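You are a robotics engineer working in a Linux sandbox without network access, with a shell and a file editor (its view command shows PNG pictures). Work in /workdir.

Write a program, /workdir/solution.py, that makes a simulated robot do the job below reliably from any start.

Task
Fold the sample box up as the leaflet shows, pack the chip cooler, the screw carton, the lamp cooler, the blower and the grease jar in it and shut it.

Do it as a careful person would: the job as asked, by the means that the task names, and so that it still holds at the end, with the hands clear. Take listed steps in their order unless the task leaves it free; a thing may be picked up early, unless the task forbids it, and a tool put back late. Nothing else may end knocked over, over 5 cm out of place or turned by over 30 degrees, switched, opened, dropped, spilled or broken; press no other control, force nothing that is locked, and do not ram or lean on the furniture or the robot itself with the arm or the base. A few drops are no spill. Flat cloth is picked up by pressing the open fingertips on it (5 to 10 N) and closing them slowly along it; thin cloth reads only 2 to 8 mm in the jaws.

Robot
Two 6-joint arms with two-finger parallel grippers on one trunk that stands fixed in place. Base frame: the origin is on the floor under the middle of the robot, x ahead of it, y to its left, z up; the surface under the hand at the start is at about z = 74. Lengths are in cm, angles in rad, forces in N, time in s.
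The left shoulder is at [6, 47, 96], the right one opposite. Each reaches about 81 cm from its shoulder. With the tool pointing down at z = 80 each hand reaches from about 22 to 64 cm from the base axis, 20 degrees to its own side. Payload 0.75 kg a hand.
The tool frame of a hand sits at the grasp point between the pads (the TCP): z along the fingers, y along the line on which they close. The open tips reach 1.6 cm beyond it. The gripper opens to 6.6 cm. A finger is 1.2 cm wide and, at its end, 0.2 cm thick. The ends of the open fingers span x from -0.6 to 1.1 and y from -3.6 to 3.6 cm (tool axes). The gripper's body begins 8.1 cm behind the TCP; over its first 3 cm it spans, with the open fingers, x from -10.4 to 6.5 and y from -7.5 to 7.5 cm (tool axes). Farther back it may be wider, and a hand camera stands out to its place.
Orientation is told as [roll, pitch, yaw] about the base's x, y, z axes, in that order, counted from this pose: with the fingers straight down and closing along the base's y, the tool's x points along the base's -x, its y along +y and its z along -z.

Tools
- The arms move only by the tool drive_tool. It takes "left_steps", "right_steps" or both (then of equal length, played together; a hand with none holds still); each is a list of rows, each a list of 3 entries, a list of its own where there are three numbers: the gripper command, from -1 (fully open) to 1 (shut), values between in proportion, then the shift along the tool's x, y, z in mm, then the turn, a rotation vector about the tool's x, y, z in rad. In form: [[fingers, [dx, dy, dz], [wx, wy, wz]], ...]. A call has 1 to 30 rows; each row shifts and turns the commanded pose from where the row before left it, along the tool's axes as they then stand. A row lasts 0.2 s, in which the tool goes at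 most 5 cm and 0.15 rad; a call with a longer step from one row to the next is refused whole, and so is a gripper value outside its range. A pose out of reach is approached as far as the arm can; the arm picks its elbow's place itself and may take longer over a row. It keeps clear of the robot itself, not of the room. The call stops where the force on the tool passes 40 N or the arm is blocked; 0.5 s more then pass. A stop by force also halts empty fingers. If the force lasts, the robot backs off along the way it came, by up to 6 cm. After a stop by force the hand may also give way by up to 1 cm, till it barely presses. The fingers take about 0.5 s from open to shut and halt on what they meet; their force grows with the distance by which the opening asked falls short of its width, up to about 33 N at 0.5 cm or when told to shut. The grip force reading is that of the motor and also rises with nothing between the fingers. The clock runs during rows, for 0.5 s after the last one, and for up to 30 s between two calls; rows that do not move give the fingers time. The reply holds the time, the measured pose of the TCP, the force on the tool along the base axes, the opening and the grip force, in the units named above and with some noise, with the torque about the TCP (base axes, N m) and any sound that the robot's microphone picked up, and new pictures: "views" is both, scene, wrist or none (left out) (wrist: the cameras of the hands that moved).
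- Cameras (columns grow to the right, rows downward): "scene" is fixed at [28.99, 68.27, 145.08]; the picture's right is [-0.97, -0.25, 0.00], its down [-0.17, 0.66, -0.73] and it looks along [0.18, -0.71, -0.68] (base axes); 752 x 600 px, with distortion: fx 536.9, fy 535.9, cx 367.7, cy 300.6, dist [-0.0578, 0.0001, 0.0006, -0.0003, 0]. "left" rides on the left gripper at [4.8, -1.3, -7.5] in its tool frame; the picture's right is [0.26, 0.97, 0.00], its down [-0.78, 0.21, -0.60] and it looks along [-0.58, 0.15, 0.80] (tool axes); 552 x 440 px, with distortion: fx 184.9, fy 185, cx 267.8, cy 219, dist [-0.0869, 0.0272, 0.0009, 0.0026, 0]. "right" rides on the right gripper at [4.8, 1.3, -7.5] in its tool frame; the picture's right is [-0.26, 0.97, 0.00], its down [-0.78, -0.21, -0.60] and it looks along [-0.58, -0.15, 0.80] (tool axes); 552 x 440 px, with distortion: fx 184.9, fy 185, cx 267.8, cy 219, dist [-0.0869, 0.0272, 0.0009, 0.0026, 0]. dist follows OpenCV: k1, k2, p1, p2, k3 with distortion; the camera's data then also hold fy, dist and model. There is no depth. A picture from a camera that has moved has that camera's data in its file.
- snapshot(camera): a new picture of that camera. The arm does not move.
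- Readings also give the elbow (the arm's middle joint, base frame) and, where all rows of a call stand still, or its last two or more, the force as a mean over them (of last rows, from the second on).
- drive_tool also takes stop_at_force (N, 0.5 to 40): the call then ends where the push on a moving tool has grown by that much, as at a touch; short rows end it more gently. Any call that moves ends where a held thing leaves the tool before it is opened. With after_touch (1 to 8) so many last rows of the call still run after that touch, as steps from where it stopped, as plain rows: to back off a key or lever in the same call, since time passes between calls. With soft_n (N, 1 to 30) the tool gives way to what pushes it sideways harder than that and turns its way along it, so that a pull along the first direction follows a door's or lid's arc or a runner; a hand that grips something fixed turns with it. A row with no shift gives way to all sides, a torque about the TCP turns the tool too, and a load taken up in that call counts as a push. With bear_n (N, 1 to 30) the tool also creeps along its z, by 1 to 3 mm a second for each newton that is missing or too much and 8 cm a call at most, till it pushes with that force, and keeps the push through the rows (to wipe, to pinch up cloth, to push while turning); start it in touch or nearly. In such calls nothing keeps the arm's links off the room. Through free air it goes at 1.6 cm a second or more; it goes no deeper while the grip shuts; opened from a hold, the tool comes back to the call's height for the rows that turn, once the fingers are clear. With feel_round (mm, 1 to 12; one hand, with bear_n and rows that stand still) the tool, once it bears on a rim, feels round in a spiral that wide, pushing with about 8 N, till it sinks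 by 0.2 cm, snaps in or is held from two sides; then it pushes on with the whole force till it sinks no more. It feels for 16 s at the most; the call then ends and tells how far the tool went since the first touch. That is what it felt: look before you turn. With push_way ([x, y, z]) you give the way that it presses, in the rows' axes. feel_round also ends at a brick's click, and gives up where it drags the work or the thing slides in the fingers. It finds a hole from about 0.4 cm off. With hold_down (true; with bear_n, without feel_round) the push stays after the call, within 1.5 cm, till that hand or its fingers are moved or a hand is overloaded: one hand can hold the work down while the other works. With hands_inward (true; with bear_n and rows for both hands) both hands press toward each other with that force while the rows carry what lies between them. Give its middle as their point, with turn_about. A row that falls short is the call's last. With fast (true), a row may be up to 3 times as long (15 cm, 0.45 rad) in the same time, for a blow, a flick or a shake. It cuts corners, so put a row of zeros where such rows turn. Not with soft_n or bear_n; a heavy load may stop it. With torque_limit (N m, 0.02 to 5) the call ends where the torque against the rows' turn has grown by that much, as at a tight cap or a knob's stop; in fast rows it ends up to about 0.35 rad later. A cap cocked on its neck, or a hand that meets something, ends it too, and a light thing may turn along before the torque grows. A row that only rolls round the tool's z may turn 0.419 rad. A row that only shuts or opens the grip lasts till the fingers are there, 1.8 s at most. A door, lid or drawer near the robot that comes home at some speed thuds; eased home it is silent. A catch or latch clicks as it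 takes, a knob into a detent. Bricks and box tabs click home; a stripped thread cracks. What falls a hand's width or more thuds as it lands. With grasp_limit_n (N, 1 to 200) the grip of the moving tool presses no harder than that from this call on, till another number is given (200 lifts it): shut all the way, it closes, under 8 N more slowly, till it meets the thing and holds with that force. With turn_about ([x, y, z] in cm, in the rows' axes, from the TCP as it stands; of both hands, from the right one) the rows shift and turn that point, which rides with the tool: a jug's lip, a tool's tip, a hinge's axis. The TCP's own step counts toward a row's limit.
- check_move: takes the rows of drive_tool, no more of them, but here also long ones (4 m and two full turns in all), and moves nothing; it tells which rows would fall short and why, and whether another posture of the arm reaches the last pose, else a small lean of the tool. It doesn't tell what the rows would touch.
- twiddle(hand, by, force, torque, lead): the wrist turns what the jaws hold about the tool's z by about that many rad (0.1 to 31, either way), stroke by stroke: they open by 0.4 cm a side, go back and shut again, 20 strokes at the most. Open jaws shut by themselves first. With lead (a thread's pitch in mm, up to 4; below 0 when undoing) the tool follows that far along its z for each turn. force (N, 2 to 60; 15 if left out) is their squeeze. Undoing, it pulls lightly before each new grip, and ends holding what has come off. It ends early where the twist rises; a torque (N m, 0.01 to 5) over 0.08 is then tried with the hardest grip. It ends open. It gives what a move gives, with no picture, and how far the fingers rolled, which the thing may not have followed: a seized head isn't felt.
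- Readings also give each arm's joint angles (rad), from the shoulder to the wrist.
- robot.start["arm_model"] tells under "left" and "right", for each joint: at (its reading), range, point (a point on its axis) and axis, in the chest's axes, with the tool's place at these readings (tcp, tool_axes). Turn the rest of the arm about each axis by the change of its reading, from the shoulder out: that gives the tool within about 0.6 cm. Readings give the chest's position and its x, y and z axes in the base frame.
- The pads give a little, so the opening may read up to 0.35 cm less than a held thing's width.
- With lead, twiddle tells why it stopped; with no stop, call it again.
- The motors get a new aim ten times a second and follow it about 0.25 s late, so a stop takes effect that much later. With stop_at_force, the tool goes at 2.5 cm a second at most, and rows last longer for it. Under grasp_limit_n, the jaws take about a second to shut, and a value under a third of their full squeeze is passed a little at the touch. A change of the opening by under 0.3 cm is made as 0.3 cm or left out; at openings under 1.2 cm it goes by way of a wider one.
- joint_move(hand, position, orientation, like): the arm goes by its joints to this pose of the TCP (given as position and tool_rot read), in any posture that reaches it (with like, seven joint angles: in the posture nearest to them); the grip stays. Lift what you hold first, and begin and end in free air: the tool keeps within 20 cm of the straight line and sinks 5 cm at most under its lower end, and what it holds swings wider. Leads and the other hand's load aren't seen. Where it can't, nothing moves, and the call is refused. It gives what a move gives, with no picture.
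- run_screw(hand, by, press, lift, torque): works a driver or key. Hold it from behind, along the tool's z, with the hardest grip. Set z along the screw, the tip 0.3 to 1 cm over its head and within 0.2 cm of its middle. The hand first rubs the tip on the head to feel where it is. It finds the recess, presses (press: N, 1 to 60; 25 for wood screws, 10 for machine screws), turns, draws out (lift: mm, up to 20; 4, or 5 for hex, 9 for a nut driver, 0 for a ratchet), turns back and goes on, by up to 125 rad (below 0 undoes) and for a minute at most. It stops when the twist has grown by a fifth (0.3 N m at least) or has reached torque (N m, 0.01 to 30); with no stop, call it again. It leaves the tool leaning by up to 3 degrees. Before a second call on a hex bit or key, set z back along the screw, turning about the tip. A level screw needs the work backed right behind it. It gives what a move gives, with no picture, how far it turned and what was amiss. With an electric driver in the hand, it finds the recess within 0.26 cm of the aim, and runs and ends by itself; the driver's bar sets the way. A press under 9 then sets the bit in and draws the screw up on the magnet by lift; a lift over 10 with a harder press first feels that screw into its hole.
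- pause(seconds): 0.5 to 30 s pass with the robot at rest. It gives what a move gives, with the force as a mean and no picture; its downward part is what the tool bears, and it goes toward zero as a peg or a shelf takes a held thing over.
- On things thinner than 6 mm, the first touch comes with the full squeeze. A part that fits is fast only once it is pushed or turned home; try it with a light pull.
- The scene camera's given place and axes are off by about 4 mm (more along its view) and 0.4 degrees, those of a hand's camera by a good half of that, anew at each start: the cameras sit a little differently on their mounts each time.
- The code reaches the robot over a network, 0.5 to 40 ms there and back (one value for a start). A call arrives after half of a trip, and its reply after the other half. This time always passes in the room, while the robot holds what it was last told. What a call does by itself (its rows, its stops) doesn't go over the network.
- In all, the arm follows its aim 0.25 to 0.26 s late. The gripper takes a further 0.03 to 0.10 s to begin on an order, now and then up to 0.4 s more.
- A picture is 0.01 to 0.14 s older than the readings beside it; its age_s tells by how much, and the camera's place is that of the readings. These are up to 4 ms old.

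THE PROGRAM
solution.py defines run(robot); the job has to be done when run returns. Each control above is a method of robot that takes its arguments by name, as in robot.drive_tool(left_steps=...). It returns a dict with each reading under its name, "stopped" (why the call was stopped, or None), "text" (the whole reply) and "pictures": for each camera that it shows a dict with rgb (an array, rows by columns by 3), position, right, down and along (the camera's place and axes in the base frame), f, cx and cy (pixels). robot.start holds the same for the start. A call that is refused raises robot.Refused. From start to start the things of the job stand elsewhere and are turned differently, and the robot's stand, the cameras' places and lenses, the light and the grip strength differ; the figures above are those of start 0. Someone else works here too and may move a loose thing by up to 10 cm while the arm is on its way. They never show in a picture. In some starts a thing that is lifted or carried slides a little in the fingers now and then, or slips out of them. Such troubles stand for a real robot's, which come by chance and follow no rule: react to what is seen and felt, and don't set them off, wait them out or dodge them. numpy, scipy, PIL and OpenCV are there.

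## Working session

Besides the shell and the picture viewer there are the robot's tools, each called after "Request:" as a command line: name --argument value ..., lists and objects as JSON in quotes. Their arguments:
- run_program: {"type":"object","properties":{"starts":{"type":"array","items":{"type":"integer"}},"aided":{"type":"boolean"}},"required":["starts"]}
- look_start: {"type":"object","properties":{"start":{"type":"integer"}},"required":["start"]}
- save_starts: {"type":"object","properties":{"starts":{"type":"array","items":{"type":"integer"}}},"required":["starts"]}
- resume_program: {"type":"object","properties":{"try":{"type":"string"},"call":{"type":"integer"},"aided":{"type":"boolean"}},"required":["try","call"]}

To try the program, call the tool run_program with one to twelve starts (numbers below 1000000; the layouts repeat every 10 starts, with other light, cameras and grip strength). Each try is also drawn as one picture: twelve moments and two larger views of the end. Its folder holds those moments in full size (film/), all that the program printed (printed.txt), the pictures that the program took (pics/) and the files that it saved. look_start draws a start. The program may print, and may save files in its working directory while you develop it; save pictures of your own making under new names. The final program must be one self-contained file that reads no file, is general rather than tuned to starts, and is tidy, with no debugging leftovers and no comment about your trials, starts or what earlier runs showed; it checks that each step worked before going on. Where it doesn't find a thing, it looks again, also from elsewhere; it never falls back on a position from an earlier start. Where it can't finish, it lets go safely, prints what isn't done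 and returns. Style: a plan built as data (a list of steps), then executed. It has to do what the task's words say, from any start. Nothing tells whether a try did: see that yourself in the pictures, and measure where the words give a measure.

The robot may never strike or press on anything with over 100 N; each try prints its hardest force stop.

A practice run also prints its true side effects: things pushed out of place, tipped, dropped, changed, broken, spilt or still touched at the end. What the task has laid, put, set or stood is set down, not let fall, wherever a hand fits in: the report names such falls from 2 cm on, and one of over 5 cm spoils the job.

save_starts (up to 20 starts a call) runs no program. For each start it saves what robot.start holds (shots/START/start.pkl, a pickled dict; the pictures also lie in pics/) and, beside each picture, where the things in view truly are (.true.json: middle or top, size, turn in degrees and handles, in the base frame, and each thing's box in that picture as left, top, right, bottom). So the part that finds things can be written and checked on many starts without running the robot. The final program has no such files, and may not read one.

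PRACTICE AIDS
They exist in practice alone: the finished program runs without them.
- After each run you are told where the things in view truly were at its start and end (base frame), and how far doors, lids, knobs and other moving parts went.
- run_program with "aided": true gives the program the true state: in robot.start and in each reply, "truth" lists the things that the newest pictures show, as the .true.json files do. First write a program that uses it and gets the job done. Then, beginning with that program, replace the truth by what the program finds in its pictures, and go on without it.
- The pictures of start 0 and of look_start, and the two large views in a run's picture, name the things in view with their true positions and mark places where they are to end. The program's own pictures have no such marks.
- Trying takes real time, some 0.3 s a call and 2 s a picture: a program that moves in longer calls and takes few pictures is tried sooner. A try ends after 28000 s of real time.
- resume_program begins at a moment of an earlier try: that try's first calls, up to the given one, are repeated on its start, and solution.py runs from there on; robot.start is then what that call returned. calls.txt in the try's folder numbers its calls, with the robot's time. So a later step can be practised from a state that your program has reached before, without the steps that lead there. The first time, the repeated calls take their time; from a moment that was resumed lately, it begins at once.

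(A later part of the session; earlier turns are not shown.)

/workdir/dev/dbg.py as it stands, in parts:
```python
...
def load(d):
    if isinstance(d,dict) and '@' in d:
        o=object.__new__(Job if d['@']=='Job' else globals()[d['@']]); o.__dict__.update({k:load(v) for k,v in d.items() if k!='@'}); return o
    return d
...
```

Request:
resume_program --try "097_start6" --call 260 --aided true

```text
start 6: the program ran to its end; ended at 781 s after 176 calls; force stops 0; side effects: none; picture: runs/100_start6/film.png
truly, at the start (base frame, cm): sample box middle [46.0, 6.7, 74.1], turned -11.0 degrees; chip cooler middle [38.1, -25.0, 75.2], turned -96.0 degrees; sample box inside top [46.1, 6.9, 74.3], turned -11.0 degrees; screw carton middle [50.5, -34.7, 75.1], turned -117.0 degrees; lamp cooler middle [48.2, -24.3, 75.2], turned -84.0 degrees; blower middle [61.3, -17.0, 75.0], turned -97.0 degrees; grease jar middle [57.6, -36.2, 75.4], turned -120.0 degrees; sample box left side middle [33.6, 9.2, 74.1], turned to 0.0 degrees (shut 90.0, open 0.0); sample box left front ear middle [31.4, -1.8, 74.1], turned to -0.0 degrees (shut 90.0, open 0.0); sample box front wall middle [43.8, -4.3, 74.1], turned to -0.0 degrees (shut 90.0, open 0.0); sample box wall top middle [43.3, -7.1, 74.1], turned to -0.0 degrees (shut 90.0, open 0.0); sample box inner wall middle [42.7, -9.9, 74.1], turned to -0.0 degrees (shut 90.0, open 0.0); sample box left back ear middle [35.8, 20.2, 74.1], turned to 0.0 degrees (shut 90.0, open 0.0); sample box back wall middle [48.3, 17.7, 74.1], turned to -0.0 degrees (shut 90.0, open 0.0); sample box right side middle [58.5, 4.2, 74.1], turned to 0.0 degrees (shut 90.0, open 0.0); sample box right front ear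 middle [56.3, -6.8, 74.1], turned to -0.0 degrees (shut 90.0, open 0.0)
truly, at the end (base frame, cm): sample box middle [40.9, -1.5, 74.1], turned 2.0 degrees; chip cooler middle [38.1, -25.0, 75.2], turned -96.0 degrees; sample box inside top [40.9, -1.3, 74.3], turned 2.0 degrees; screw carton middle [50.5, -34.7, 75.1], turned -117.0 degrees; lamp cooler middle [48.2, -24.3, 75.2], turned -84.0 degrees; blower middle [61.3, -17.0, 75.0], turned -97.0 degrees; grease jar middle [57.6, -36.2, 75.4], turned -120.0 degrees; sample box wall top middle [41.2, -9.8, 79.3], turned to 80.7 degrees (shut 90.0, open 0.0); sample box front wall middle [41.2, -10.1, 76.7], turned to 89.5 degrees (shut 90.0, open 0.0); sample box inner wall middle [41.2, -9.4, 76.9], turned to 98.4 degrees (shut 90.0, open 0.0); sample box lid flap middle [40.0, 24.5, 88.1], turned to 58.9 degrees (shut 90.0, open 0.0); sample box left side middle [30.8, -1.8, 76.7], turned to 89.7 degrees (shut 90.0, open 0.0); sample box right side middle [51.1, -1.1, 76.7], turned to 88.9 degrees (shut 90.0, open 0.0); sample box left lid wing middle [30.8, 17.1, 82.7], turned to 95.6 degrees (shut 90.0, open 0.0); sample box lid middle [40.2, 18.4, 81.0], turned to 18.0 degrees (shut 90.0, open 0.0); sample box left back ear middle [33.3, 6.8, 76.7], turned to 85.7 degrees (shut 90.0, open 0.0)
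truly, parts that move: sample box left side turns from 90 (shut) to 0 (open) degrees: 0 at the start, 0 to 90 on the way, 89.7 at the end; sample box left front ear turns from 90 (shut) to 0 (open) degrees: -0 at the start, -0 to 89.6 on the way, 89.6 at the end; sample box front wall turns from 90 (shut) to 0 (open) degrees: -0 at the start, -0 to 90.5 on the way, 89.5 at the end; sample box wall top turns from 90 (shut) to 0 (open) degrees: -0 at the start, -0 to 82.2 on the way, 80.7 at the end; sample box inner wall turns from 90 (shut) to 0 (open) degrees: -0 at the start, -0 to 121 on the way, 98.4 at the end; sample box left back ear turns from 90 (shut) to 0 (open) degrees: 0 at the start, 0 to 88.8 on the way, 85.7 at the end; sample box back wall turns from 90 (shut) to 0 (open) degrees: -0 at the start, -1 to 35.3 on the way, 20.2 at the end; sample box right side turns from 90 (shut) to 0 (open) degrees: 0 at the start, 0 to 88.9 on the way, 88.9 at the end
FAILED the chip cooler is not in the box
```

```bash
cd /workdir/dev; ./nn 100 13 | sed -E 's/tip\[[^]]*\] //'
```

```text
494 == 13 seat_front (42, 1, -15)
496 press 1.3 [0.45 -0.12 -0.88]
509 look0 287 0.98 n89 f87 F90 R55 I122 | d[0.3 -0.2 0.1] F90 R59 I120 
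512 shut r err[0. 0. 0.] gap0.81 g25.1 F[-4. -4. 6.] F90 R59 I120 [41.5 1.9 -13.] 
512 light r err[0. 0.1 -0.] gap0.87 g7.5 F[-2. -1. 8.] F90 R60 I120 [41.5 1.9 -13.] 
514 on l err[-0.3 -0.3 0.1] gap0.0 g19.9 F[1. -7. 14.] o6/78.02 F90 R61 I118 [41.6 1.9 -13.] 
516 pressed l err[-0.3 -0.1 -0.] gap0.0 g19.0 F[2. -12. 24.] o5/77.89 F90 R73 I107 [41.6 1.9 -13.] 
516 ODD pause {'heard': 'click, click'}
524 dwelt l err[-0.3 -0.1 -0.1] gap0.0 g19.1 F[-1. -8. 25.] o5/77.78 F90 R82 I98 [41.6 1.8 -13.] 
528 look1 505 0.97 | d[0.3 -0.2 -0.4] 
528 == 14 raise_lid (41, -1, 0)
537 take ('near', -4.5, -1, -24) 5.1
542 look2 287 0.99 | d[0.1 -0.2 -0.6] 
546 took r err[-0.1 0.3 0.1] gap0.19 g25.4 F[-1. -1. 4.] [41.7 1.9 -13.] 
548 lid 1 1.4
550 look3 428 0.91 | d[0.1 0. -0.4] 
555 under l err[0.2 -0. 0.1] gap6.04 g0.2 F[-10. 1. 5.] n90 f89 [41.3 -1.2 0.] 
563 up l err[0.1 0.1 0.1] gap6.04 g0.3 F[-6. 8. 0.] o12/77.54 n90 f89 L50 T1 [41.1 -1.2 0.] 
566 look4 299 0.92 K33 L15 T6 | d[0.2 -0.1 -0.3] n90 f89 K30 L21 T1
570 == 15 fold_flap near_wing 84
570 press right 0.4 tilt 22 gap 1.7
585 look5 307 1.00 K31 L15 T6 | d[0. -0.2 -0.5] n90 f89 K27 L20 T1
589 held r err[0. -0.1 -0.1] gap0.0 g18.8 F[7. 11. 20.] n90 f89 K27 L20 T1 [41.2 -1.4 1.] 
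589 flap near_wing True -1 0.0
591 look6 241 0.93 K29 L16 T4 | d[0.1 -0.2 -0.7] n90 f89 K27 L20 T1
595 pinched l err[0.2 -0. -0.1] gap0.19 g25.2 F[-10. 5. 4.] o19/75.81 n90 f89 K26 L20 T1 [41.2 -1.4 1.] 
608 turned l err[-0.4 0.3 -0.3] gap0.19 g24.5 F[-11. 8. 3.] o19/75.81 n90 f89 K28 L17 nW117 T-14 [41.2 -1.5 1.] 
614 look7 347 0.99 K31 L12 nW68 T3 | d[0.1 -0.2 -0.7] n90 f89 K30 L17 nW69 T-1
614 flap near_wing False -1 0.0
620 look8 205 0.91 K32 L12 nW68 T-1 | d[0.1 -0.2 -0.7] n90 f89 K30 L17 nW69 T-1
624 square l err[0. 0.1 0.1] gap6.32 g0.5 F[-11. 3. 3.] o19/75.82 n90 f89 K29 L15 nW85 T-1 [41.2 -1.5 1.] 
626 half l err[-0.1 -0.1 0.1] gap3.5 g1.1 F[-6. 2. -8.] o19/75.82 n90 f89 K28 L19 nW125 [41.2 -1.5 1.] 
626 STOP row 7 (left hand): the held thing left the tool; the commanded pose is now the 
638 squeezed l err[-0. -0.5 0.6] gap1.4 g3.5 F[-1. -2. -7.] o9/75.83 n90 f89 K31 L17 nW160 [41.2 -1.6 0.] 
642 look9 195 0.86 K31 L13 nW95 | d[0.1 -0.2 0.1] n90 f89 K29 L17 nW96 
642 == 16 fold_flap far_wing 84
642 flap far_wing True -1 0.2
647 look10 278 0.83 K31 L14 nW95 T1 | d[0.1 -0.1 -0.] n90 f89 K29 L17 nW96 
651 pinched l err[-0.2 -0.2 -0.4] gap0.19 g25.1 F[7. -1. 4.] o11/75.81 n90 f89 K28 L17 nW96 [41.2 -1.6 0.] 
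665 turned l err[-0.2 -0.1 -0.3] gap0.19 g25.0 F[8. -4. -6.] o12/75.84 n90 f89 K32 L12 nW96 fW119 [41.1 -1.6 1.] 
670 look11 265 0.99 K30 L13 nW95 fW69 T2 | d[0.1 -0.1 -0.6] n90 f89 K30 L14 nW96 fW70
670 flap far_wing False -1 0.0
676 look12 281 0.78 K31 L13 nW95 fW69 | d[0.1 -0.1 -0.4] n90 f89 K30 L14 nW96 fW70
680 square l err[-0.2 -0.1 -0.2] gap6.32 g0.1 F[17. -3. -6.] o12/75.81 n90 f89 K30 L14 nW96 fW82 [41.1 -1.6 1.] 
682 half l err[0.3 -0. -0.] gap3.53 g1.4 F[3. 0. -8.] o12/75.83 n90 f89 K30 L16 nW96 fW114 [41. -1.5 1.] 
682 STOP row 7 (left hand): the held thing left the tool; the commanded pose is now the 
694 squeezed l err[0.2 -0.5 1.] gap1.36 g4.4 F[8. -5. -9.] o12/75.82 n90 f89 K35 L13 nW96 fW154 [40.9 -1.4 2.] 
698 look13 274 0.78 K31 L15 nW95 fW91 | d[0.1 -0.2 -0.3] n90 f89 K31 L13 nW96 fW92
698 == 17 fold_flap tuck 45
698 flap tuck True -1 0.0
702 look14 233 0.84 K31 L15 nW95 fW91 | d[0.2 -0.2 -0.2] n90 f89 K31 L13 nW96 fW92
706 pinched l err[-0.2 0.1 -0.2] gap0.19 g25.0 F[-1. 2. 3.] o13/75.83 n90 f89 K30 L16 nW96 fW92 [40.9 -1.4 2.] 
718 turned l err[-0. -0.2 0.] gap0.19 g24.8 F[-6. 7. 2.] o12/75.83 n90 f89 K14 L19 nW96 fW92 T101 [40.9 -1.5 2.] 
722 look15 316 0.99 K23 L13 nW95 fW91 T63 | d[0.1 0.1 -0.3] n90 f89 K20 L18 nW96 fW92 T59
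722 == 18 release
727 == 19 pack chip cooler
727 look16 132 0.97 K24 L13 nW95 fW92 T61 | d[0.2 -0.2 -0.1] n90 f89 K20 L18 nW96 fW92 T59
727 grip chip cooler 1.4 take 0.0 tilt 0 across 180 [36.2 -4.4 74.3 91.9]
734 at r err[0.5 0.3 0.9] gap6.6 g0.0 F[2. 2. 4.] n90 f89 K20 L18 nW96 fW92 T59 [40.9 -1.5 2.] 
736 look17 125 1.00 K24 L14 nW95 fW92 T61 | d[0.2 -0.2 0.] n90 f89 K20 L18 nW96 fW92 T59
736 grip chip cooler 1.4 take 0.0 tilt 0 across 180 [36.2 -4.4 74.3 92.]
740 at r err[0.4 0.3 1.] gap6.6 g0.0 F[3. 2. 5.] n90 f89 K20 L18 nW96 fW92 T59 [40.9 -1.5 2.] 
742 look18 132 1.00 K24 L14 nW95 fW93 T60 | d[0.2 -0.2 0.1] n90 f89 K20 L18 nW96 fW92 T59
742 grip chip cooler 1.4 take 0.0 tilt 0 across 180 [36.2 -4.4 74.3 92.1]
747 at r err[0.3 0.3 0.9] gap6.6 g0.0 F[-0. -0. 4.] n90 f89 K20 L18 nW96 fW92 T59 [40.9 -1.5 2.] 
748 look19 152 1.00 K24 L14 nW95 fW92 T60 | d[0.2 -0.2 0.1] n90 f89 K20 L18 nW96 fW92 T59
748 grip chip cooler 1.4 take 0.0 tilt 0 across 180 [36.2 -4.5 74.3 92.1]
753 at r err[0.4 0.4 0.9] gap6.6 g0.1 F[2. 1. 5.] n90 f89 K20 L18 nW96 fW92 T59 [40.9 -1.5 2.] 
754 look#20 120 1.00 x10 [41.1 -1.7 2.] K24 L14 nW95 fW92 T60 | d[0.2 -0.2 0.] n90 f89 K20 L18 nW96 fW92 T59
754 grip chip cooler 1.4 take 0.0 tilt 0 across 180 [36.2 -4.4 74.3 92.]
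761 at r err[0.4 0.4 0.9] gap6.6 g0.1 F[2. 1. 5.] n90 f89 K20 L18 nW96 fW92 T59 [40.9 -1.5 2.] 
762 look21 126 1.00 K24 L14 nW95 fW92 T60 | d[0.2 -0.2 0.] n90 f89 K20 L18 nW96 fW92 T59
762 grip chip cooler 1.4 take 0.0 tilt 0 across 180 [36.2 -4.5 74.3 92.]
767 at r err[0.3 0.4 0.9] gap6.6 g0.0 F[0. 0. 5.] n90 f89 K20 L18 nW96 fW92 T59 [40.9 -1.5 2.] 
769 look22 131 1.00 K24 L15 nW95 fW92 T60 | d[0.2 -0.2 0.] n90 f89 K20 L18 nW96 fW92 T59
769 grip chip cooler 1.4 take 0.0 tilt 0 across 180 [36.2 -4.5 74.3 92.]
774 at r err[0.3 0.3 1.1] gap6.6 g0.2 F[-2. -1. 5.] n90 f89 K20 L18 nW96 fW92 T59 [40.9 -1.5 2.] 
775 look23 134 1.00 K24 L15 nW95 fW92 T60 | d[0.2 -0.2 0.1] n90 f89 K20 L18 nW96 fW92 T59
775 grip chip cooler 1.4 take 0.0 tilt 0 across 180 [36.2 -4.4 74.3 92.1]
780 at r err[0.4 0.4 1.] gap6.6 g0.1 F[3. 3. 5.] n90 f89 K20 L18 nW96 fW92 T59 [40.9 -1.5 2.] 
```

```bash
cd /workdir/runs/100_start6; awk '$2>622 && $2<643' calls.txt; grep -m2 "STOP" notes.txt; grep -rh "left the tool" ../0[0-7]*/printed.txt | sort | uniq -c | sort -rn | head -3 | cut -c1-400
```

```text
325 622.6 s drive_tool
326 623.8 s drive_tool
327 626.3 s drive_tool
328 628.9 s drive_tool
329 630.0 s drive_tool
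330 630.7 s drive_tool
331 631.6 s drive_tool
332 638.2 s pause
333 640.7 s drive_tool
334 642.3 s drive_tool
335 642.3 s snapshot
336 642.4 s snapshot
626 STOP stopped in row 7 (left hand): the held thing left the tool; the commanded pose is now the 
682 STOP stopped in row 7 (left hand): the held thing left the tool; the commanded pose is now the 
```

```bash
cd /workdir/dev; cat > an24.py <<'E'
import pickle,numpy as np
np.set_printoptions(precision=2,suppress=True)
for k in (15,16,17,18,19):
    c=pickle.load(open(f'../runs/100_start6/ck{k}.pkl','rb')); a=c['arms']['right']
    print(k,a['cmd'][:3,3]-a['read'][:3,3],a['push'],a['way'],a['force'],a['unsure'],np.round(a['bias']*1e3))
E
python3 an24.py; cat ../runs/100_start6/calls.txt | head -3
```

```text
15 [0.33 0.29 1.52] [0. 0. 0.] [-1. -1.  1. -1.  1.  1.] [ 6.3  8.8 -7.3] False [[-1.  1.  1.  0.  1.  0.]
 [ 0.  2. -2.  0. -1.  0.]]
16 [-0.92 -1.23 -2.53] [  0.   0. -20.] [-1.  1.  1.  1. -1. -1.] [ 3.4  3.8 10.2] False [[-1.  1.  1.  0.  1.  0.]
 [ 0.  2. -1.  0. -0.  0.]]
17 [-0.6  -1.29 -2.53] [  0.   0. -20.] [-1.  1.  1.  1. -1. -1.] [ 0.9  1.9 12. ] False [[-1.  1.  1.  0.  1.  0.]
 [ 0.  2. -1.  0. -0.  0.]]
18 [-0.6  -1.27 -2.53] [  0.   0. -20.] [-1.  1.  1.  1. -1. -1.] [ 1.7  3.6 13.4] False [[-1.  1.  1.  0.  1.  0.]
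 [ 0.  2. -1.  0. -0.  0.]]
19 [0.53 0.31 1.7 ] [0. 0. 0.] [-1. -1. -1. -1.  1.  1.] [-0.6  0.6 -7.1] False [[-1.  1.  1.  0.  1.  0.]
 [ 0.  2. -1.  0. -0.  0.]]
1 0.8 s joint_move
2 4.5 s drive_tool
3 5.3 s joint_move
```

```bash
cd /workdir/dev; cat track.py goods.py
```

```text
def sides_of(P):
    return [(P[k % len(P)], P[(k + 1) % len(P)]) for k in range(6)]


FACES = np.array([[[[*a, z], [*b, z]] for a, b in sides_of(P)] for P in OUTLINES for z in (-CARD / 2, CARD / 2)])
OWNER = np.repeat(np.arange(len(NAMES)), 2)


def cut_edges():
    """The blank's cut edges, which are brown: panel, both ends and the outward normal."""
    out = []
    for i, P in enumerate(OUTLINES):
        for a, b in sides_of(P)[:len(P)]:
            n = unit([b[1] - a[1], a[0] - b[0]])
            if not any(within(Q, ((a + b) / 2 + 0.03 * n)[None])[0] for Q in OUTLINES):
                out.append([i, *a, 0, *b, 0, *n, 0])
    out = np.array(out)
    return out[:, 0].astype(int), out[:, 1:].reshape(-1, 3, 3)


CUT_OWNER, CUT_LINES = cut_edges()


def units(V):
    return V / (np.linalg.norm(V, axis=-1, keepdims=True) + 1e-12)


def cover(F, eye, rays):
    """How deep (rad) each ray lies within the box's silhouette; below zero it misses the box."""
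    M = F[OWNER]
    V = np.einsum('fij,fekj->kefi', M[:, :3, :3], FACES) + M[:, :3, 3] - eye
    N = units(np.cross(V[0], V[1])) * np.sign(np.sum(M[:, :3, 2] * V[0, 0], 1))[:, None]
    return (N.astype(np.float32).reshape(-1, 3) @ rays.T).reshape(6, len(M), -1).min(0).max(0)


def off_cut(F, eye, rays):
    """How far (rad) each ray passes from the nearest cut edge that faces the camera."""
    M = F[CUT_OWNER]
    A, B, out = np.einsum('fij,fkj->kfi', M[:, :3, :3], CUT_LINES)
    A, B = A + M[:, :3, 3] - eye, B + M[:, :3, 3] - eye
    facing = np.sum(out * units(A + B), 1) < 0.1
    A, B = units(A[facing]), units(B[facing])
    N = units(np.cross(A, B))
    beyond = np.minimum(0, np.minimum(np.cross(N, A) @ rays.T, np.cross(B, N) @ rays.T))
    return np.hypot(N @ rays.T, beyond).min(0, initial=1.0)


class Sight:
    """What a picture tells of the box: rays to card and table, to their boundary and to brown edges."""

    def __init__(s, view):
        s.view, s.eye, s.pixel = view, view.T[:3, 3], 1 / view.K[0, 0]
        f = cv2.GaussianBlur(view.rgb.astype(np.float32), (0, 0), 1.0)
        rows, cols = np.mgrid[4:f.shape[0] - 4:7, 4:f.shape[1] - 4:7].reshape(2, -1)
        label, (rays, near) = view.card[rows, cols], s.cast(np.c_[cols, rows])
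        keep = near & (np.abs(label) > 0.5)
        s.grid, s.label = rays[keep], label[keep]
        tint = f[..., 1] - f[..., 0]
        uv, n = s.ridges(np.hypot(*np.gradient(tint)), tint, 4.0)
        inside = uv - 4 * n
        good = (sample(view.green, uv + 3 * n) > 0.8) & (sample(view.card, inside) > 0.3) & (sample(view.light, uv - 2 * n) > 70)
        uv, n = [v[good][::1 + good.sum() // 600] for v in (uv, n)]
        (s.edge, near), beyond = s.cast(uv), s.cast(uv + 2 * n)[0]
        s.edge, s.beyond = s.edge[near], beyond[near]
        s.band = np.linalg.norm(s.edge - s.beyond, axis=1)
        warm = (f[..., 0] - f[..., 2]) / (f[..., 0] + 20)
        thin = cv2.morphologyEx(np.maximum(warm, -0.03), cv2.MORPH_TOPHAT, np.ones((13, 13), np.uint8))
        crest = (thin > 0.08) & (view.light > 50) & (view.white < 220) & (thin >= 0.9 * cv2.dilate(thin, np.ones((3, 3), np.uint8)))
        uv = np.argwhere(crest)[:, ::-1]
        s.brown = s.cast(uv[::1 + len(uv) // 400])[0]

    def cast(s, uv):
        """Unit rays through pixels, and whether they meet the table where the work goes on."""
        d = units(s.view.rays(uv)) if len(uv) else np.zeros((0, 3))
        P = s.eye + d * ((TABLE - s.eye[2]) / np.minimum(d[:, 2], -1e-3))[:, None]
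        return d.astype(np.float32), (P[:, 0] > 30.3) & (P[:, 0] < np.where(np.abs(P[:, 1]) < 24, 65, 72)) & (np.abs(P[:, 1]) < 61)

    @staticmethod
    def ridges(slope, tint, least):
        """Pixels where the tint changes fastest, and the way in which it grows."""
        at = np.argwhere(slope > least)
        uv = at[:, ::-1].astype(float)
        n = units(np.stack(np.gradient(tint)[::-1], -1)[at[:, 0], at[:, 1]])
        a, b, c = [sample(slope, uv + k * n) for k in (-1, 0, 1)]
        top = (b >= a) & (b > c)
        return (uv + n * ((c - a) / (2 * (2 * b - a - c) + 1e-6))[:, None])[top], n[top]

    def score(s, F, blur):
        near = np.exp(-(off_cut(F, s.eye, s.brown) / blur) ** 2).sum()
        return s.label[cover(F, s.eye, s.grid) > 0].sum() + 0.15 * near

    def misses(s, F):
        return np.r_[cover(F, s.eye, s.beyond) + s.band, off_cut(F, s.eye, s.brown)] / s.pixel


class Box:
    """The box's place (x, y, yaw) and its crease angles, as last seen or expected."""

    def __init__(s, place):
        s.state = np.r_[place, np.zeros(len(NAMES))]
        s.doubt = np.zeros(len(s.state))

    def __getitem__(s, name):
        return s.state[3 + IX[name]]

    def expect(s, name, angle, doubt):
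        s.state[3 + IX[name]], s.doubt[3 + IX[name]] = angle, doubt

    @property
    def pose(s):
        return box_pose(*s.state[:3])

    def frames(s, state=None, **angles):
        state = (s.state if state is None else state).copy()
        for name, angle in angles.items():
            state[3 + IX[name]] = angle
        return panel_frames(box_pose(*state[:3]), state[3:])

    def fit(s, sights, slid=1.5):
        """Fits the state to the sights; returns how many boundary points agree with it, and their share."""
        s.doubt[:3] = slid, slid, 3 * slid
        free, start = np.flatnonzero(s.doubt > 0), s.state.copy()
        doubt = s.doubt[free]

        def state(x):
            full = start.copy()
            full[free] += x * doubt
            return full

        def worth(x, blur):
            F = s.frames(state(x))
            return sum(v.score(F, blur) for v in sights) - 1.5 * x @ x
        x = np.zeros(len(free))
        for size, blur in ((0.7, 0.06), (0.5, 0.05), (0.25, 0.03), (0.1, 0.02)):
            for k in np.flatnonzero(np.r_[[True] * 3, doubt[3:] > 4]):
                steps = np.linspace(-3, 3, 7 + 2 * int(size * doubt[k] / 6))
                x = max((x + size * j * np.eye(len(x))[k] for j in steps), key=lambda c: worth(c, blur))
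        for scale in (4.0, 1.5, 0.8):
            def residuals(c):
                F = s.frames(state(c))
                m = np.concatenate([v.misses(F) for v in sights]) / scale
                return np.r_[0.5 * m / np.sqrt(1 + m * m / 4), c]
            x = least_squares(residuals, x, jac=lambda c: slopes(residuals, c, 0.004), max_nfev=8).x
        J = slopes(residuals, x, 0.02)
        s.state, s.spread = state(x), np.zeros(len(start))
        s.spread[free] = np.sqrt(np.diag(np.linalg.inv(J.T @ J))) * doubt
        s.doubt[free] = np.clip(3 * s.spread[free], 2, doubt)
        F = s.frames()
        m = np.abs(np.concatenate([v.misses(F)[:len(v.edge)] for v in sights]))
        return np.sum(m < 2), np.sum(m < 2) / max(1, np.sum(m < 20))


def slopes(f, x, step):
    y = f(x)
    return np.array([(f(x + step * e) - y) / step for e in np.eye(len(x))]).T
def ring(r, count=20):
    a = np.arange(count) * 2 * math.pi / count
    return r * np.c_[np.cos(a), np.sin(a)]


def oblong(a, b):
    corners = np.array([[a, b], [-a, b], [-a, -b], [a, -b]]) / 2
    return np.vstack([np.linspace(p, q, 5, endpoint=False) for p, q in zip(corners, np.roll(corners, -1, 0))])


def prism(outline, low, high):
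    return np.vstack([np.c_[outline, np.full(len(outline), z)] for z in (low, high)])


# foot: its outline; patch: the part that has the colour; period: after which turn it looks the same (0: round);
# across: the ways in which the jaws may close on it; force: how hard they may
Good = namedtuple('Good', 'foot height colour patch period across force')
SCROLL = np.vstack([ring(2.46)[5:] + [-0.04, -0.04], [[2.5, 0], [2.55, 1.2], [2.55, 2.5], [1.2, 2.5]]])
ANY_WAY = tuple(range(0, 180, 20))
GOODS = {
    'chip cooler': Good(oblong(5, 5), 2.5, 'black', prism(oblong(4.9, 4.9), 0, 2.3), 90, (0, 90), 18),
    'screw carton': Good(oblong(5.5, 3.6), 2.2, 'tan', prism(oblong(5.5, 3.6), 0.3, 2.2), 180, (90,), 10),
    'lamp cooler': Good(ring(2.3), 2.4, 'orange', prism(ring(1.0), 2.4, 2.4), 0, ANY_WAY, 16),
    'blower': Good(SCROLL, 2.0, 'blue', prism(SCROLL, 0, 2.0), 360, (0, 90, 112, 135, 158), 12),
    'grease jar': Good(ring(1.9), 2.8, 'orange', prism(ring(1.9), 2.1, 2.8), 0, ANY_WAY, 12),
}


def good_pose(place):
    return pose(rz(rad(place[3])), place[:3])


def good_points(name, place):
    good = GOODS[name]
    return xf(good_pose(place), np.vstack([prism(good.foot, 0.8, good.height), prism(good.foot[::3] / 2, good.height, good.height)]))


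def patches(view, colour):
    """The outlines of the picture's patches of a colour; blur makes warm ones pale, so they are cut at several levels."""
    r, g, b = cv2.GaussianBlur(view.rgb.astype(np.float32), (0, 0), 0.6).transpose(2, 0, 1) + 1
    warmth, kernel = (r - g) / (r + g) * (b < 0.9 * g) * (r > 55), np.ones((3, 3), np.uint8)
    dark = cv2.morphologyEx(np.uint8((view.light < 62) & (view.green < 0.6)), cv2.MORPH_CLOSE, kernel)
    masks = {'black': [dark], 'blue': [(b > 1.22 * g) & (b > r + 40)], 'orange': [warmth > level for level in (0.04, 0.11, 0.18)],
             'tan': [warmth > 0.03, (warmth > 0.03) & (cv2.dilate(warmth, kernel, iterations=2) < 0.2)]}[colour]
    least, most = {'orange': (0.185, 1), 'tan': (0.07, 0.185)}.get(colour, (-1, 1))
    for mask in masks:
        for outline in cv2.findContours(cv2.morphologyEx(np.uint8(mask), cv2.MORPH_OPEN, kernel), cv2.RETR_EXTERNAL, cv2.CHAIN_APPROX_NONE)[0]:
            if len(outline) > 10:
                inside = cv2.drawContours(np.zeros(mask.shape, np.uint8), [outline], 0, 1, -1) > 0
                if least < np.percentile(warmth[inside], 85) < most:
                    yield outline[:, 0]


def hull(uv):
    return cv2.convexHull(np.asarray(uv, np.float32))


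def overlap(A, B):
    """What two convex outlines share, as a part of what they cover together."""
    both = max(0.0, cv2.intersectConvexConvex(A, B)[0])
    return both / (cv2.contourArea(A) + cv2.contourArea(B) - both + 1e-6)


def fit_good(view, good, contour, floor):
    """The place (x, y, z, yaw) at which a thing best explains a patch, and how well it does."""
    seen = hull((contour[:, None] + 0.4 * ring(1, 4)).reshape(-1, 2))
    x, y, _ = view.on_plane([contour.mean(0)], TABLE + good.patch[:, 2].mean())[0]

    def worth(p):
        return overlap(seen, hull(view.proj(xf(good_pose([p[0], p[1], floor(p[:2]), p[2]]), good.patch))))
    if not (26 < x < 78 and abs(y) < 60) or worth([x, y, 0]) < 0.3:
        return None, 0.0
    fits = []
    for yaw in range(0, max(1, good.period), 45):
        p = np.array([x, y, yaw], float)
        for size in (0.4, 0.2, 0.1, 0.05):
            for step in np.diag([1, 1, 20.0])[:3 if good.period else 2] * size:
                p = max((p + k * step for k in (0, -1, 1, -2, 2)), key=worth)
        fits.append((worth(p), p))
    quality, (x, y, yaw) = max(fits, key=lambda f: f[0])
    return np.array([x, y, floor((x, y)), yaw]), quality * (cv2.contourArea(contour) / cv2.contourArea(hull(contour))) ** 0.3


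def find_good(view, name, floor):
    """Where a picture shows a thing and how well that fits; floor tells the height of the ground at a spot."""
    fits = [fit_good(view, GOODS[name], contour, floor) for contour in patches(view, GOODS[name].colour)]
    return max(fits + [(None, 0.0)], key=lambda f: f[1])
```

```bash
cd /workdir/dev; ls -la; wc -l *.py; cat parts.txt; cat mk.py; cat base.py
```

```text
total 252
drwxr-xr-x 3 agent agent  4096 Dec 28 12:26 .
drwxr-xr-x 7 agent agent  4096 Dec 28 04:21 ..
-rw-r--r-- 1 agent agent   465 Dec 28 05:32 an13.py
-rw-r--r-- 1 agent agent   582 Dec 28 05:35 an14.py
-rw-r--r-- 1 agent agent  1199 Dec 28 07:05 an15.py
-rw-r--r-- 1 agent agent   390 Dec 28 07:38 an16.py
-rw-r--r-- 1 agent agent   624 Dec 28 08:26 an17.py
-rw-r--r-- 1 agent agent  1105 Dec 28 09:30 an18.py
-rw-r--r-- 1 agent agent   387 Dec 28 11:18 an19.py
-rw-r--r-- 1 agent agent   265 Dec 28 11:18 an20.py
-rw-r--r-- 1 agent agent   413 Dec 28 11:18 an21.py
-rw-r--r-- 1 agent agent  1486 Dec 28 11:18 an22.py
-rw-r--r-- 1 agent agent   654 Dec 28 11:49 an23.py
-rw-r--r-- 1 agent agent   294 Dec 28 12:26 an24.py
-rw-r--r-- 1 agent agent  9220 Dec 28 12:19 arm.py
-rw-r--r-- 1 agent agent  1665 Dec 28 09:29 base.py
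-rw-r--r-- 1 agent agent  1200 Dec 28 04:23 cam.py
-rw-r--r-- 1 agent agent  4954 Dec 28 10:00 dbg.py
-rw-r--r-- 1 agent agent   797 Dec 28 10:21 dry.py
-rw-r--r-- 1 agent agent  1403 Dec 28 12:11 exp.py
-rw-r--r-- 1 agent agent  9124 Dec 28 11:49 fold.py
-rw-r--r-- 1 agent agent  4433 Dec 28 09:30 goods.py
-rw-r--r-- 1 agent agent  6436 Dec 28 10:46 hold.py
-rw-r--r-- 1 agent agent  7751 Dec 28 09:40 job.py
-rw-r--r-- 1 agent agent  2546 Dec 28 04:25 kin.py
-rwxr-xr-x 1 agent agent   133 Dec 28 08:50 l
-rw-r--r-- 1 agent agent  6909 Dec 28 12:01 lid.py
-rwxr-xr-x 1 agent agent   876 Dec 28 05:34 mk.py
-rw-r--r-- 1 agent agent  3853 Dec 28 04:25 model.py
-rw-r--r-- 1 agent agent   535 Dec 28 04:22 mont.py
-rwxr-xr-x 1 agent agent   276 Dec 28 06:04 n
-rwxr-xr-x 1 agent agent   484 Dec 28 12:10 nn
-rw-r--r-- 1 agent agent  1711 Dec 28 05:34 off.py
drwxr-xr-x 2 agent agent  4096 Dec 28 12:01 old
-rw-r--r-- 1 agent agent  5514 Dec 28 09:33 pack.py
-rw-r--r-- 1 agent agent    67 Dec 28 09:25 parts.bak
-rw-r--r-- 1 agent agent    83 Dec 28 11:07 parts.main
-rw-r--r-- 1 agent agent    83 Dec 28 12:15 parts.txt
-rw-r--r-- 1 agent agent   947 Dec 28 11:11 plan.py
-rw-r--r-- 1 agent agent  5047 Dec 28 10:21 room.py
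-rw-r--r-- 1 agent agent  6951 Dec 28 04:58 see.py
-rw-r--r-- 1 agent agent   205 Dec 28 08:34 show.py
-rw-r--r-- 1 agent agent  4980 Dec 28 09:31 shut.py
-rwxr-xr-x 1 agent agent   649 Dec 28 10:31 sm
-rw-r--r-- 1 agent agent  6889 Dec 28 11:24 track.py
-rw-r--r-- 1 agent agent 12312 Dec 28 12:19 walls.py
     9 an13.py
    13 an14.py
    15 an15.py
     7 an16.py
    10 an17.py
    17 an18.py
     8 an19.py
     6 an20.py
     8 an21.py
    23 an22.py
    11 an23.py
     5 an24.py
   204 arm.py
    82 base.py
    29 cam.py
    72 dbg.py
    19 dry.py
    26 exp.py
   165 fold.py
    87 goods.py
   132 hold.py
   153 job.py
    63 kin.py
   115 lid.py
    13 mk.py
    96 model.py
    13 mont.py
    29 off.py
   101 pack.py
    36 plan.py
   112 room.py
   150 see.py
     6 show.py
    75 shut.py
   155 track.py
   220 walls.py
  2285 total
base kin cam model arm see track goods room job hold fold walls lid pack shut plan
#!/usr/bin/env python3
"""mk.py [until] [run step] [-v]: builds the dev solution, optionally resuming from a checkpoint"""
import sys,pickle,base64,zlib,glob,os
os.chdir(os.path.dirname(os.path.abspath(__file__)))
a=[x for x in sys.argv[1:] if x!='-v']; blob=None
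if len(a)>1:
    d=glob.glob(f'../runs/{a[1]}*')[0]; raw=open(f'{d}/ck{a[2]}.pkl','rb').read(); t=pickle.loads(raw)['time']; blob=base64.b64encode(zlib.compress(raw)).decode()
    c=[l.split() for l in open(d+'/calls.txt') if l[0].isdigit()]
    print('resume',os.path.basename(d),[' '.join(l) for l in c if abs(float(l[1])-t)<.06],t)
parts=[f for f in open('parts.txt').read().split()]
src='\n\n'.join(open(p+'.py').read() for p in parts+['dbg'])
open('../solution.py','w').write(src+f"\nUNTIL={a[0] if a else 99}\nVERBOSE={'-v' in sys.argv}\nBLOB={blob!r}\n")
compile(open('../solution.py').read(),'s','exec')
import math
import re
from collections import namedtuple
import numpy as np
import cv2
from scipy.ndimage import map_coordinates
from scipy.optimize import least_squares
from scipy.spatial.distance import cdist
from scipy.spatial.transform import Rotation as Rot

R0 = np.diag([-1.0, 1.0, -1.0])
HANDS = ('left', 'right')
rad = math.radians


def unit(v):
    v = np.asarray(v, float)
    return v / np.linalg.norm(v)


def rotv(v):
    return Rot.from_rotvec(np.asarray(v, float)).as_matrix()


def logr(R):
    return Rot.from_matrix(R).as_rotvec()


def pose(R, p):
    T = np.eye(4)
    T[:3, :3] = R
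    T[:3, 3] = p
    return T


def inv(T):
    return pose(T[:3, :3].T, -T[:3, :3].T @ T[:3, 3])


def xf(T, p):
    return np.asarray(p, float) @ T[:3, :3].T + T[:3, 3]


def frame(z, y):
    z = unit(z)
    y = np.asarray(y, float)
    y = unit(y - z * (y @ z))
    return np.column_stack([np.cross(y, z), y, z])


def read_pose(r, h):
    return pose(Rot.from_euler('xyz', r[h + '_tool_rot']).as_matrix() @ R0, r[h + '_position'])


def blend(A, B, t):
    return pose(A[:3, :3] @ rotv(t * logr(A[:3, :3].T @ B[:3, :3])), A[:3, 3] * (1 - t) + B[:3, 3] * t)


def row(g, A, B):
    D = inv(A) @ B
    return [float(g), [float(v) for v in D[:3, 3] * 10], [float(v) for v in logr(D[:3, :3])]]


def nudge(x):
    """A small pose from six numbers: rotation vector, then shift."""
    return pose(rotv(x[:3]), x[3:])


def unnudge(T):
    return np.r_[logr(T[:3, :3]), T[:3, 3]]


def moved(T, shift):
    return pose(T[:3, :3], T[:3, 3] + shift)


def raised(T, h):
    return moved(T, [0, 0, h])


def backed(T, d):
    return T @ pose(np.eye(3), [0, 0, -d])
```

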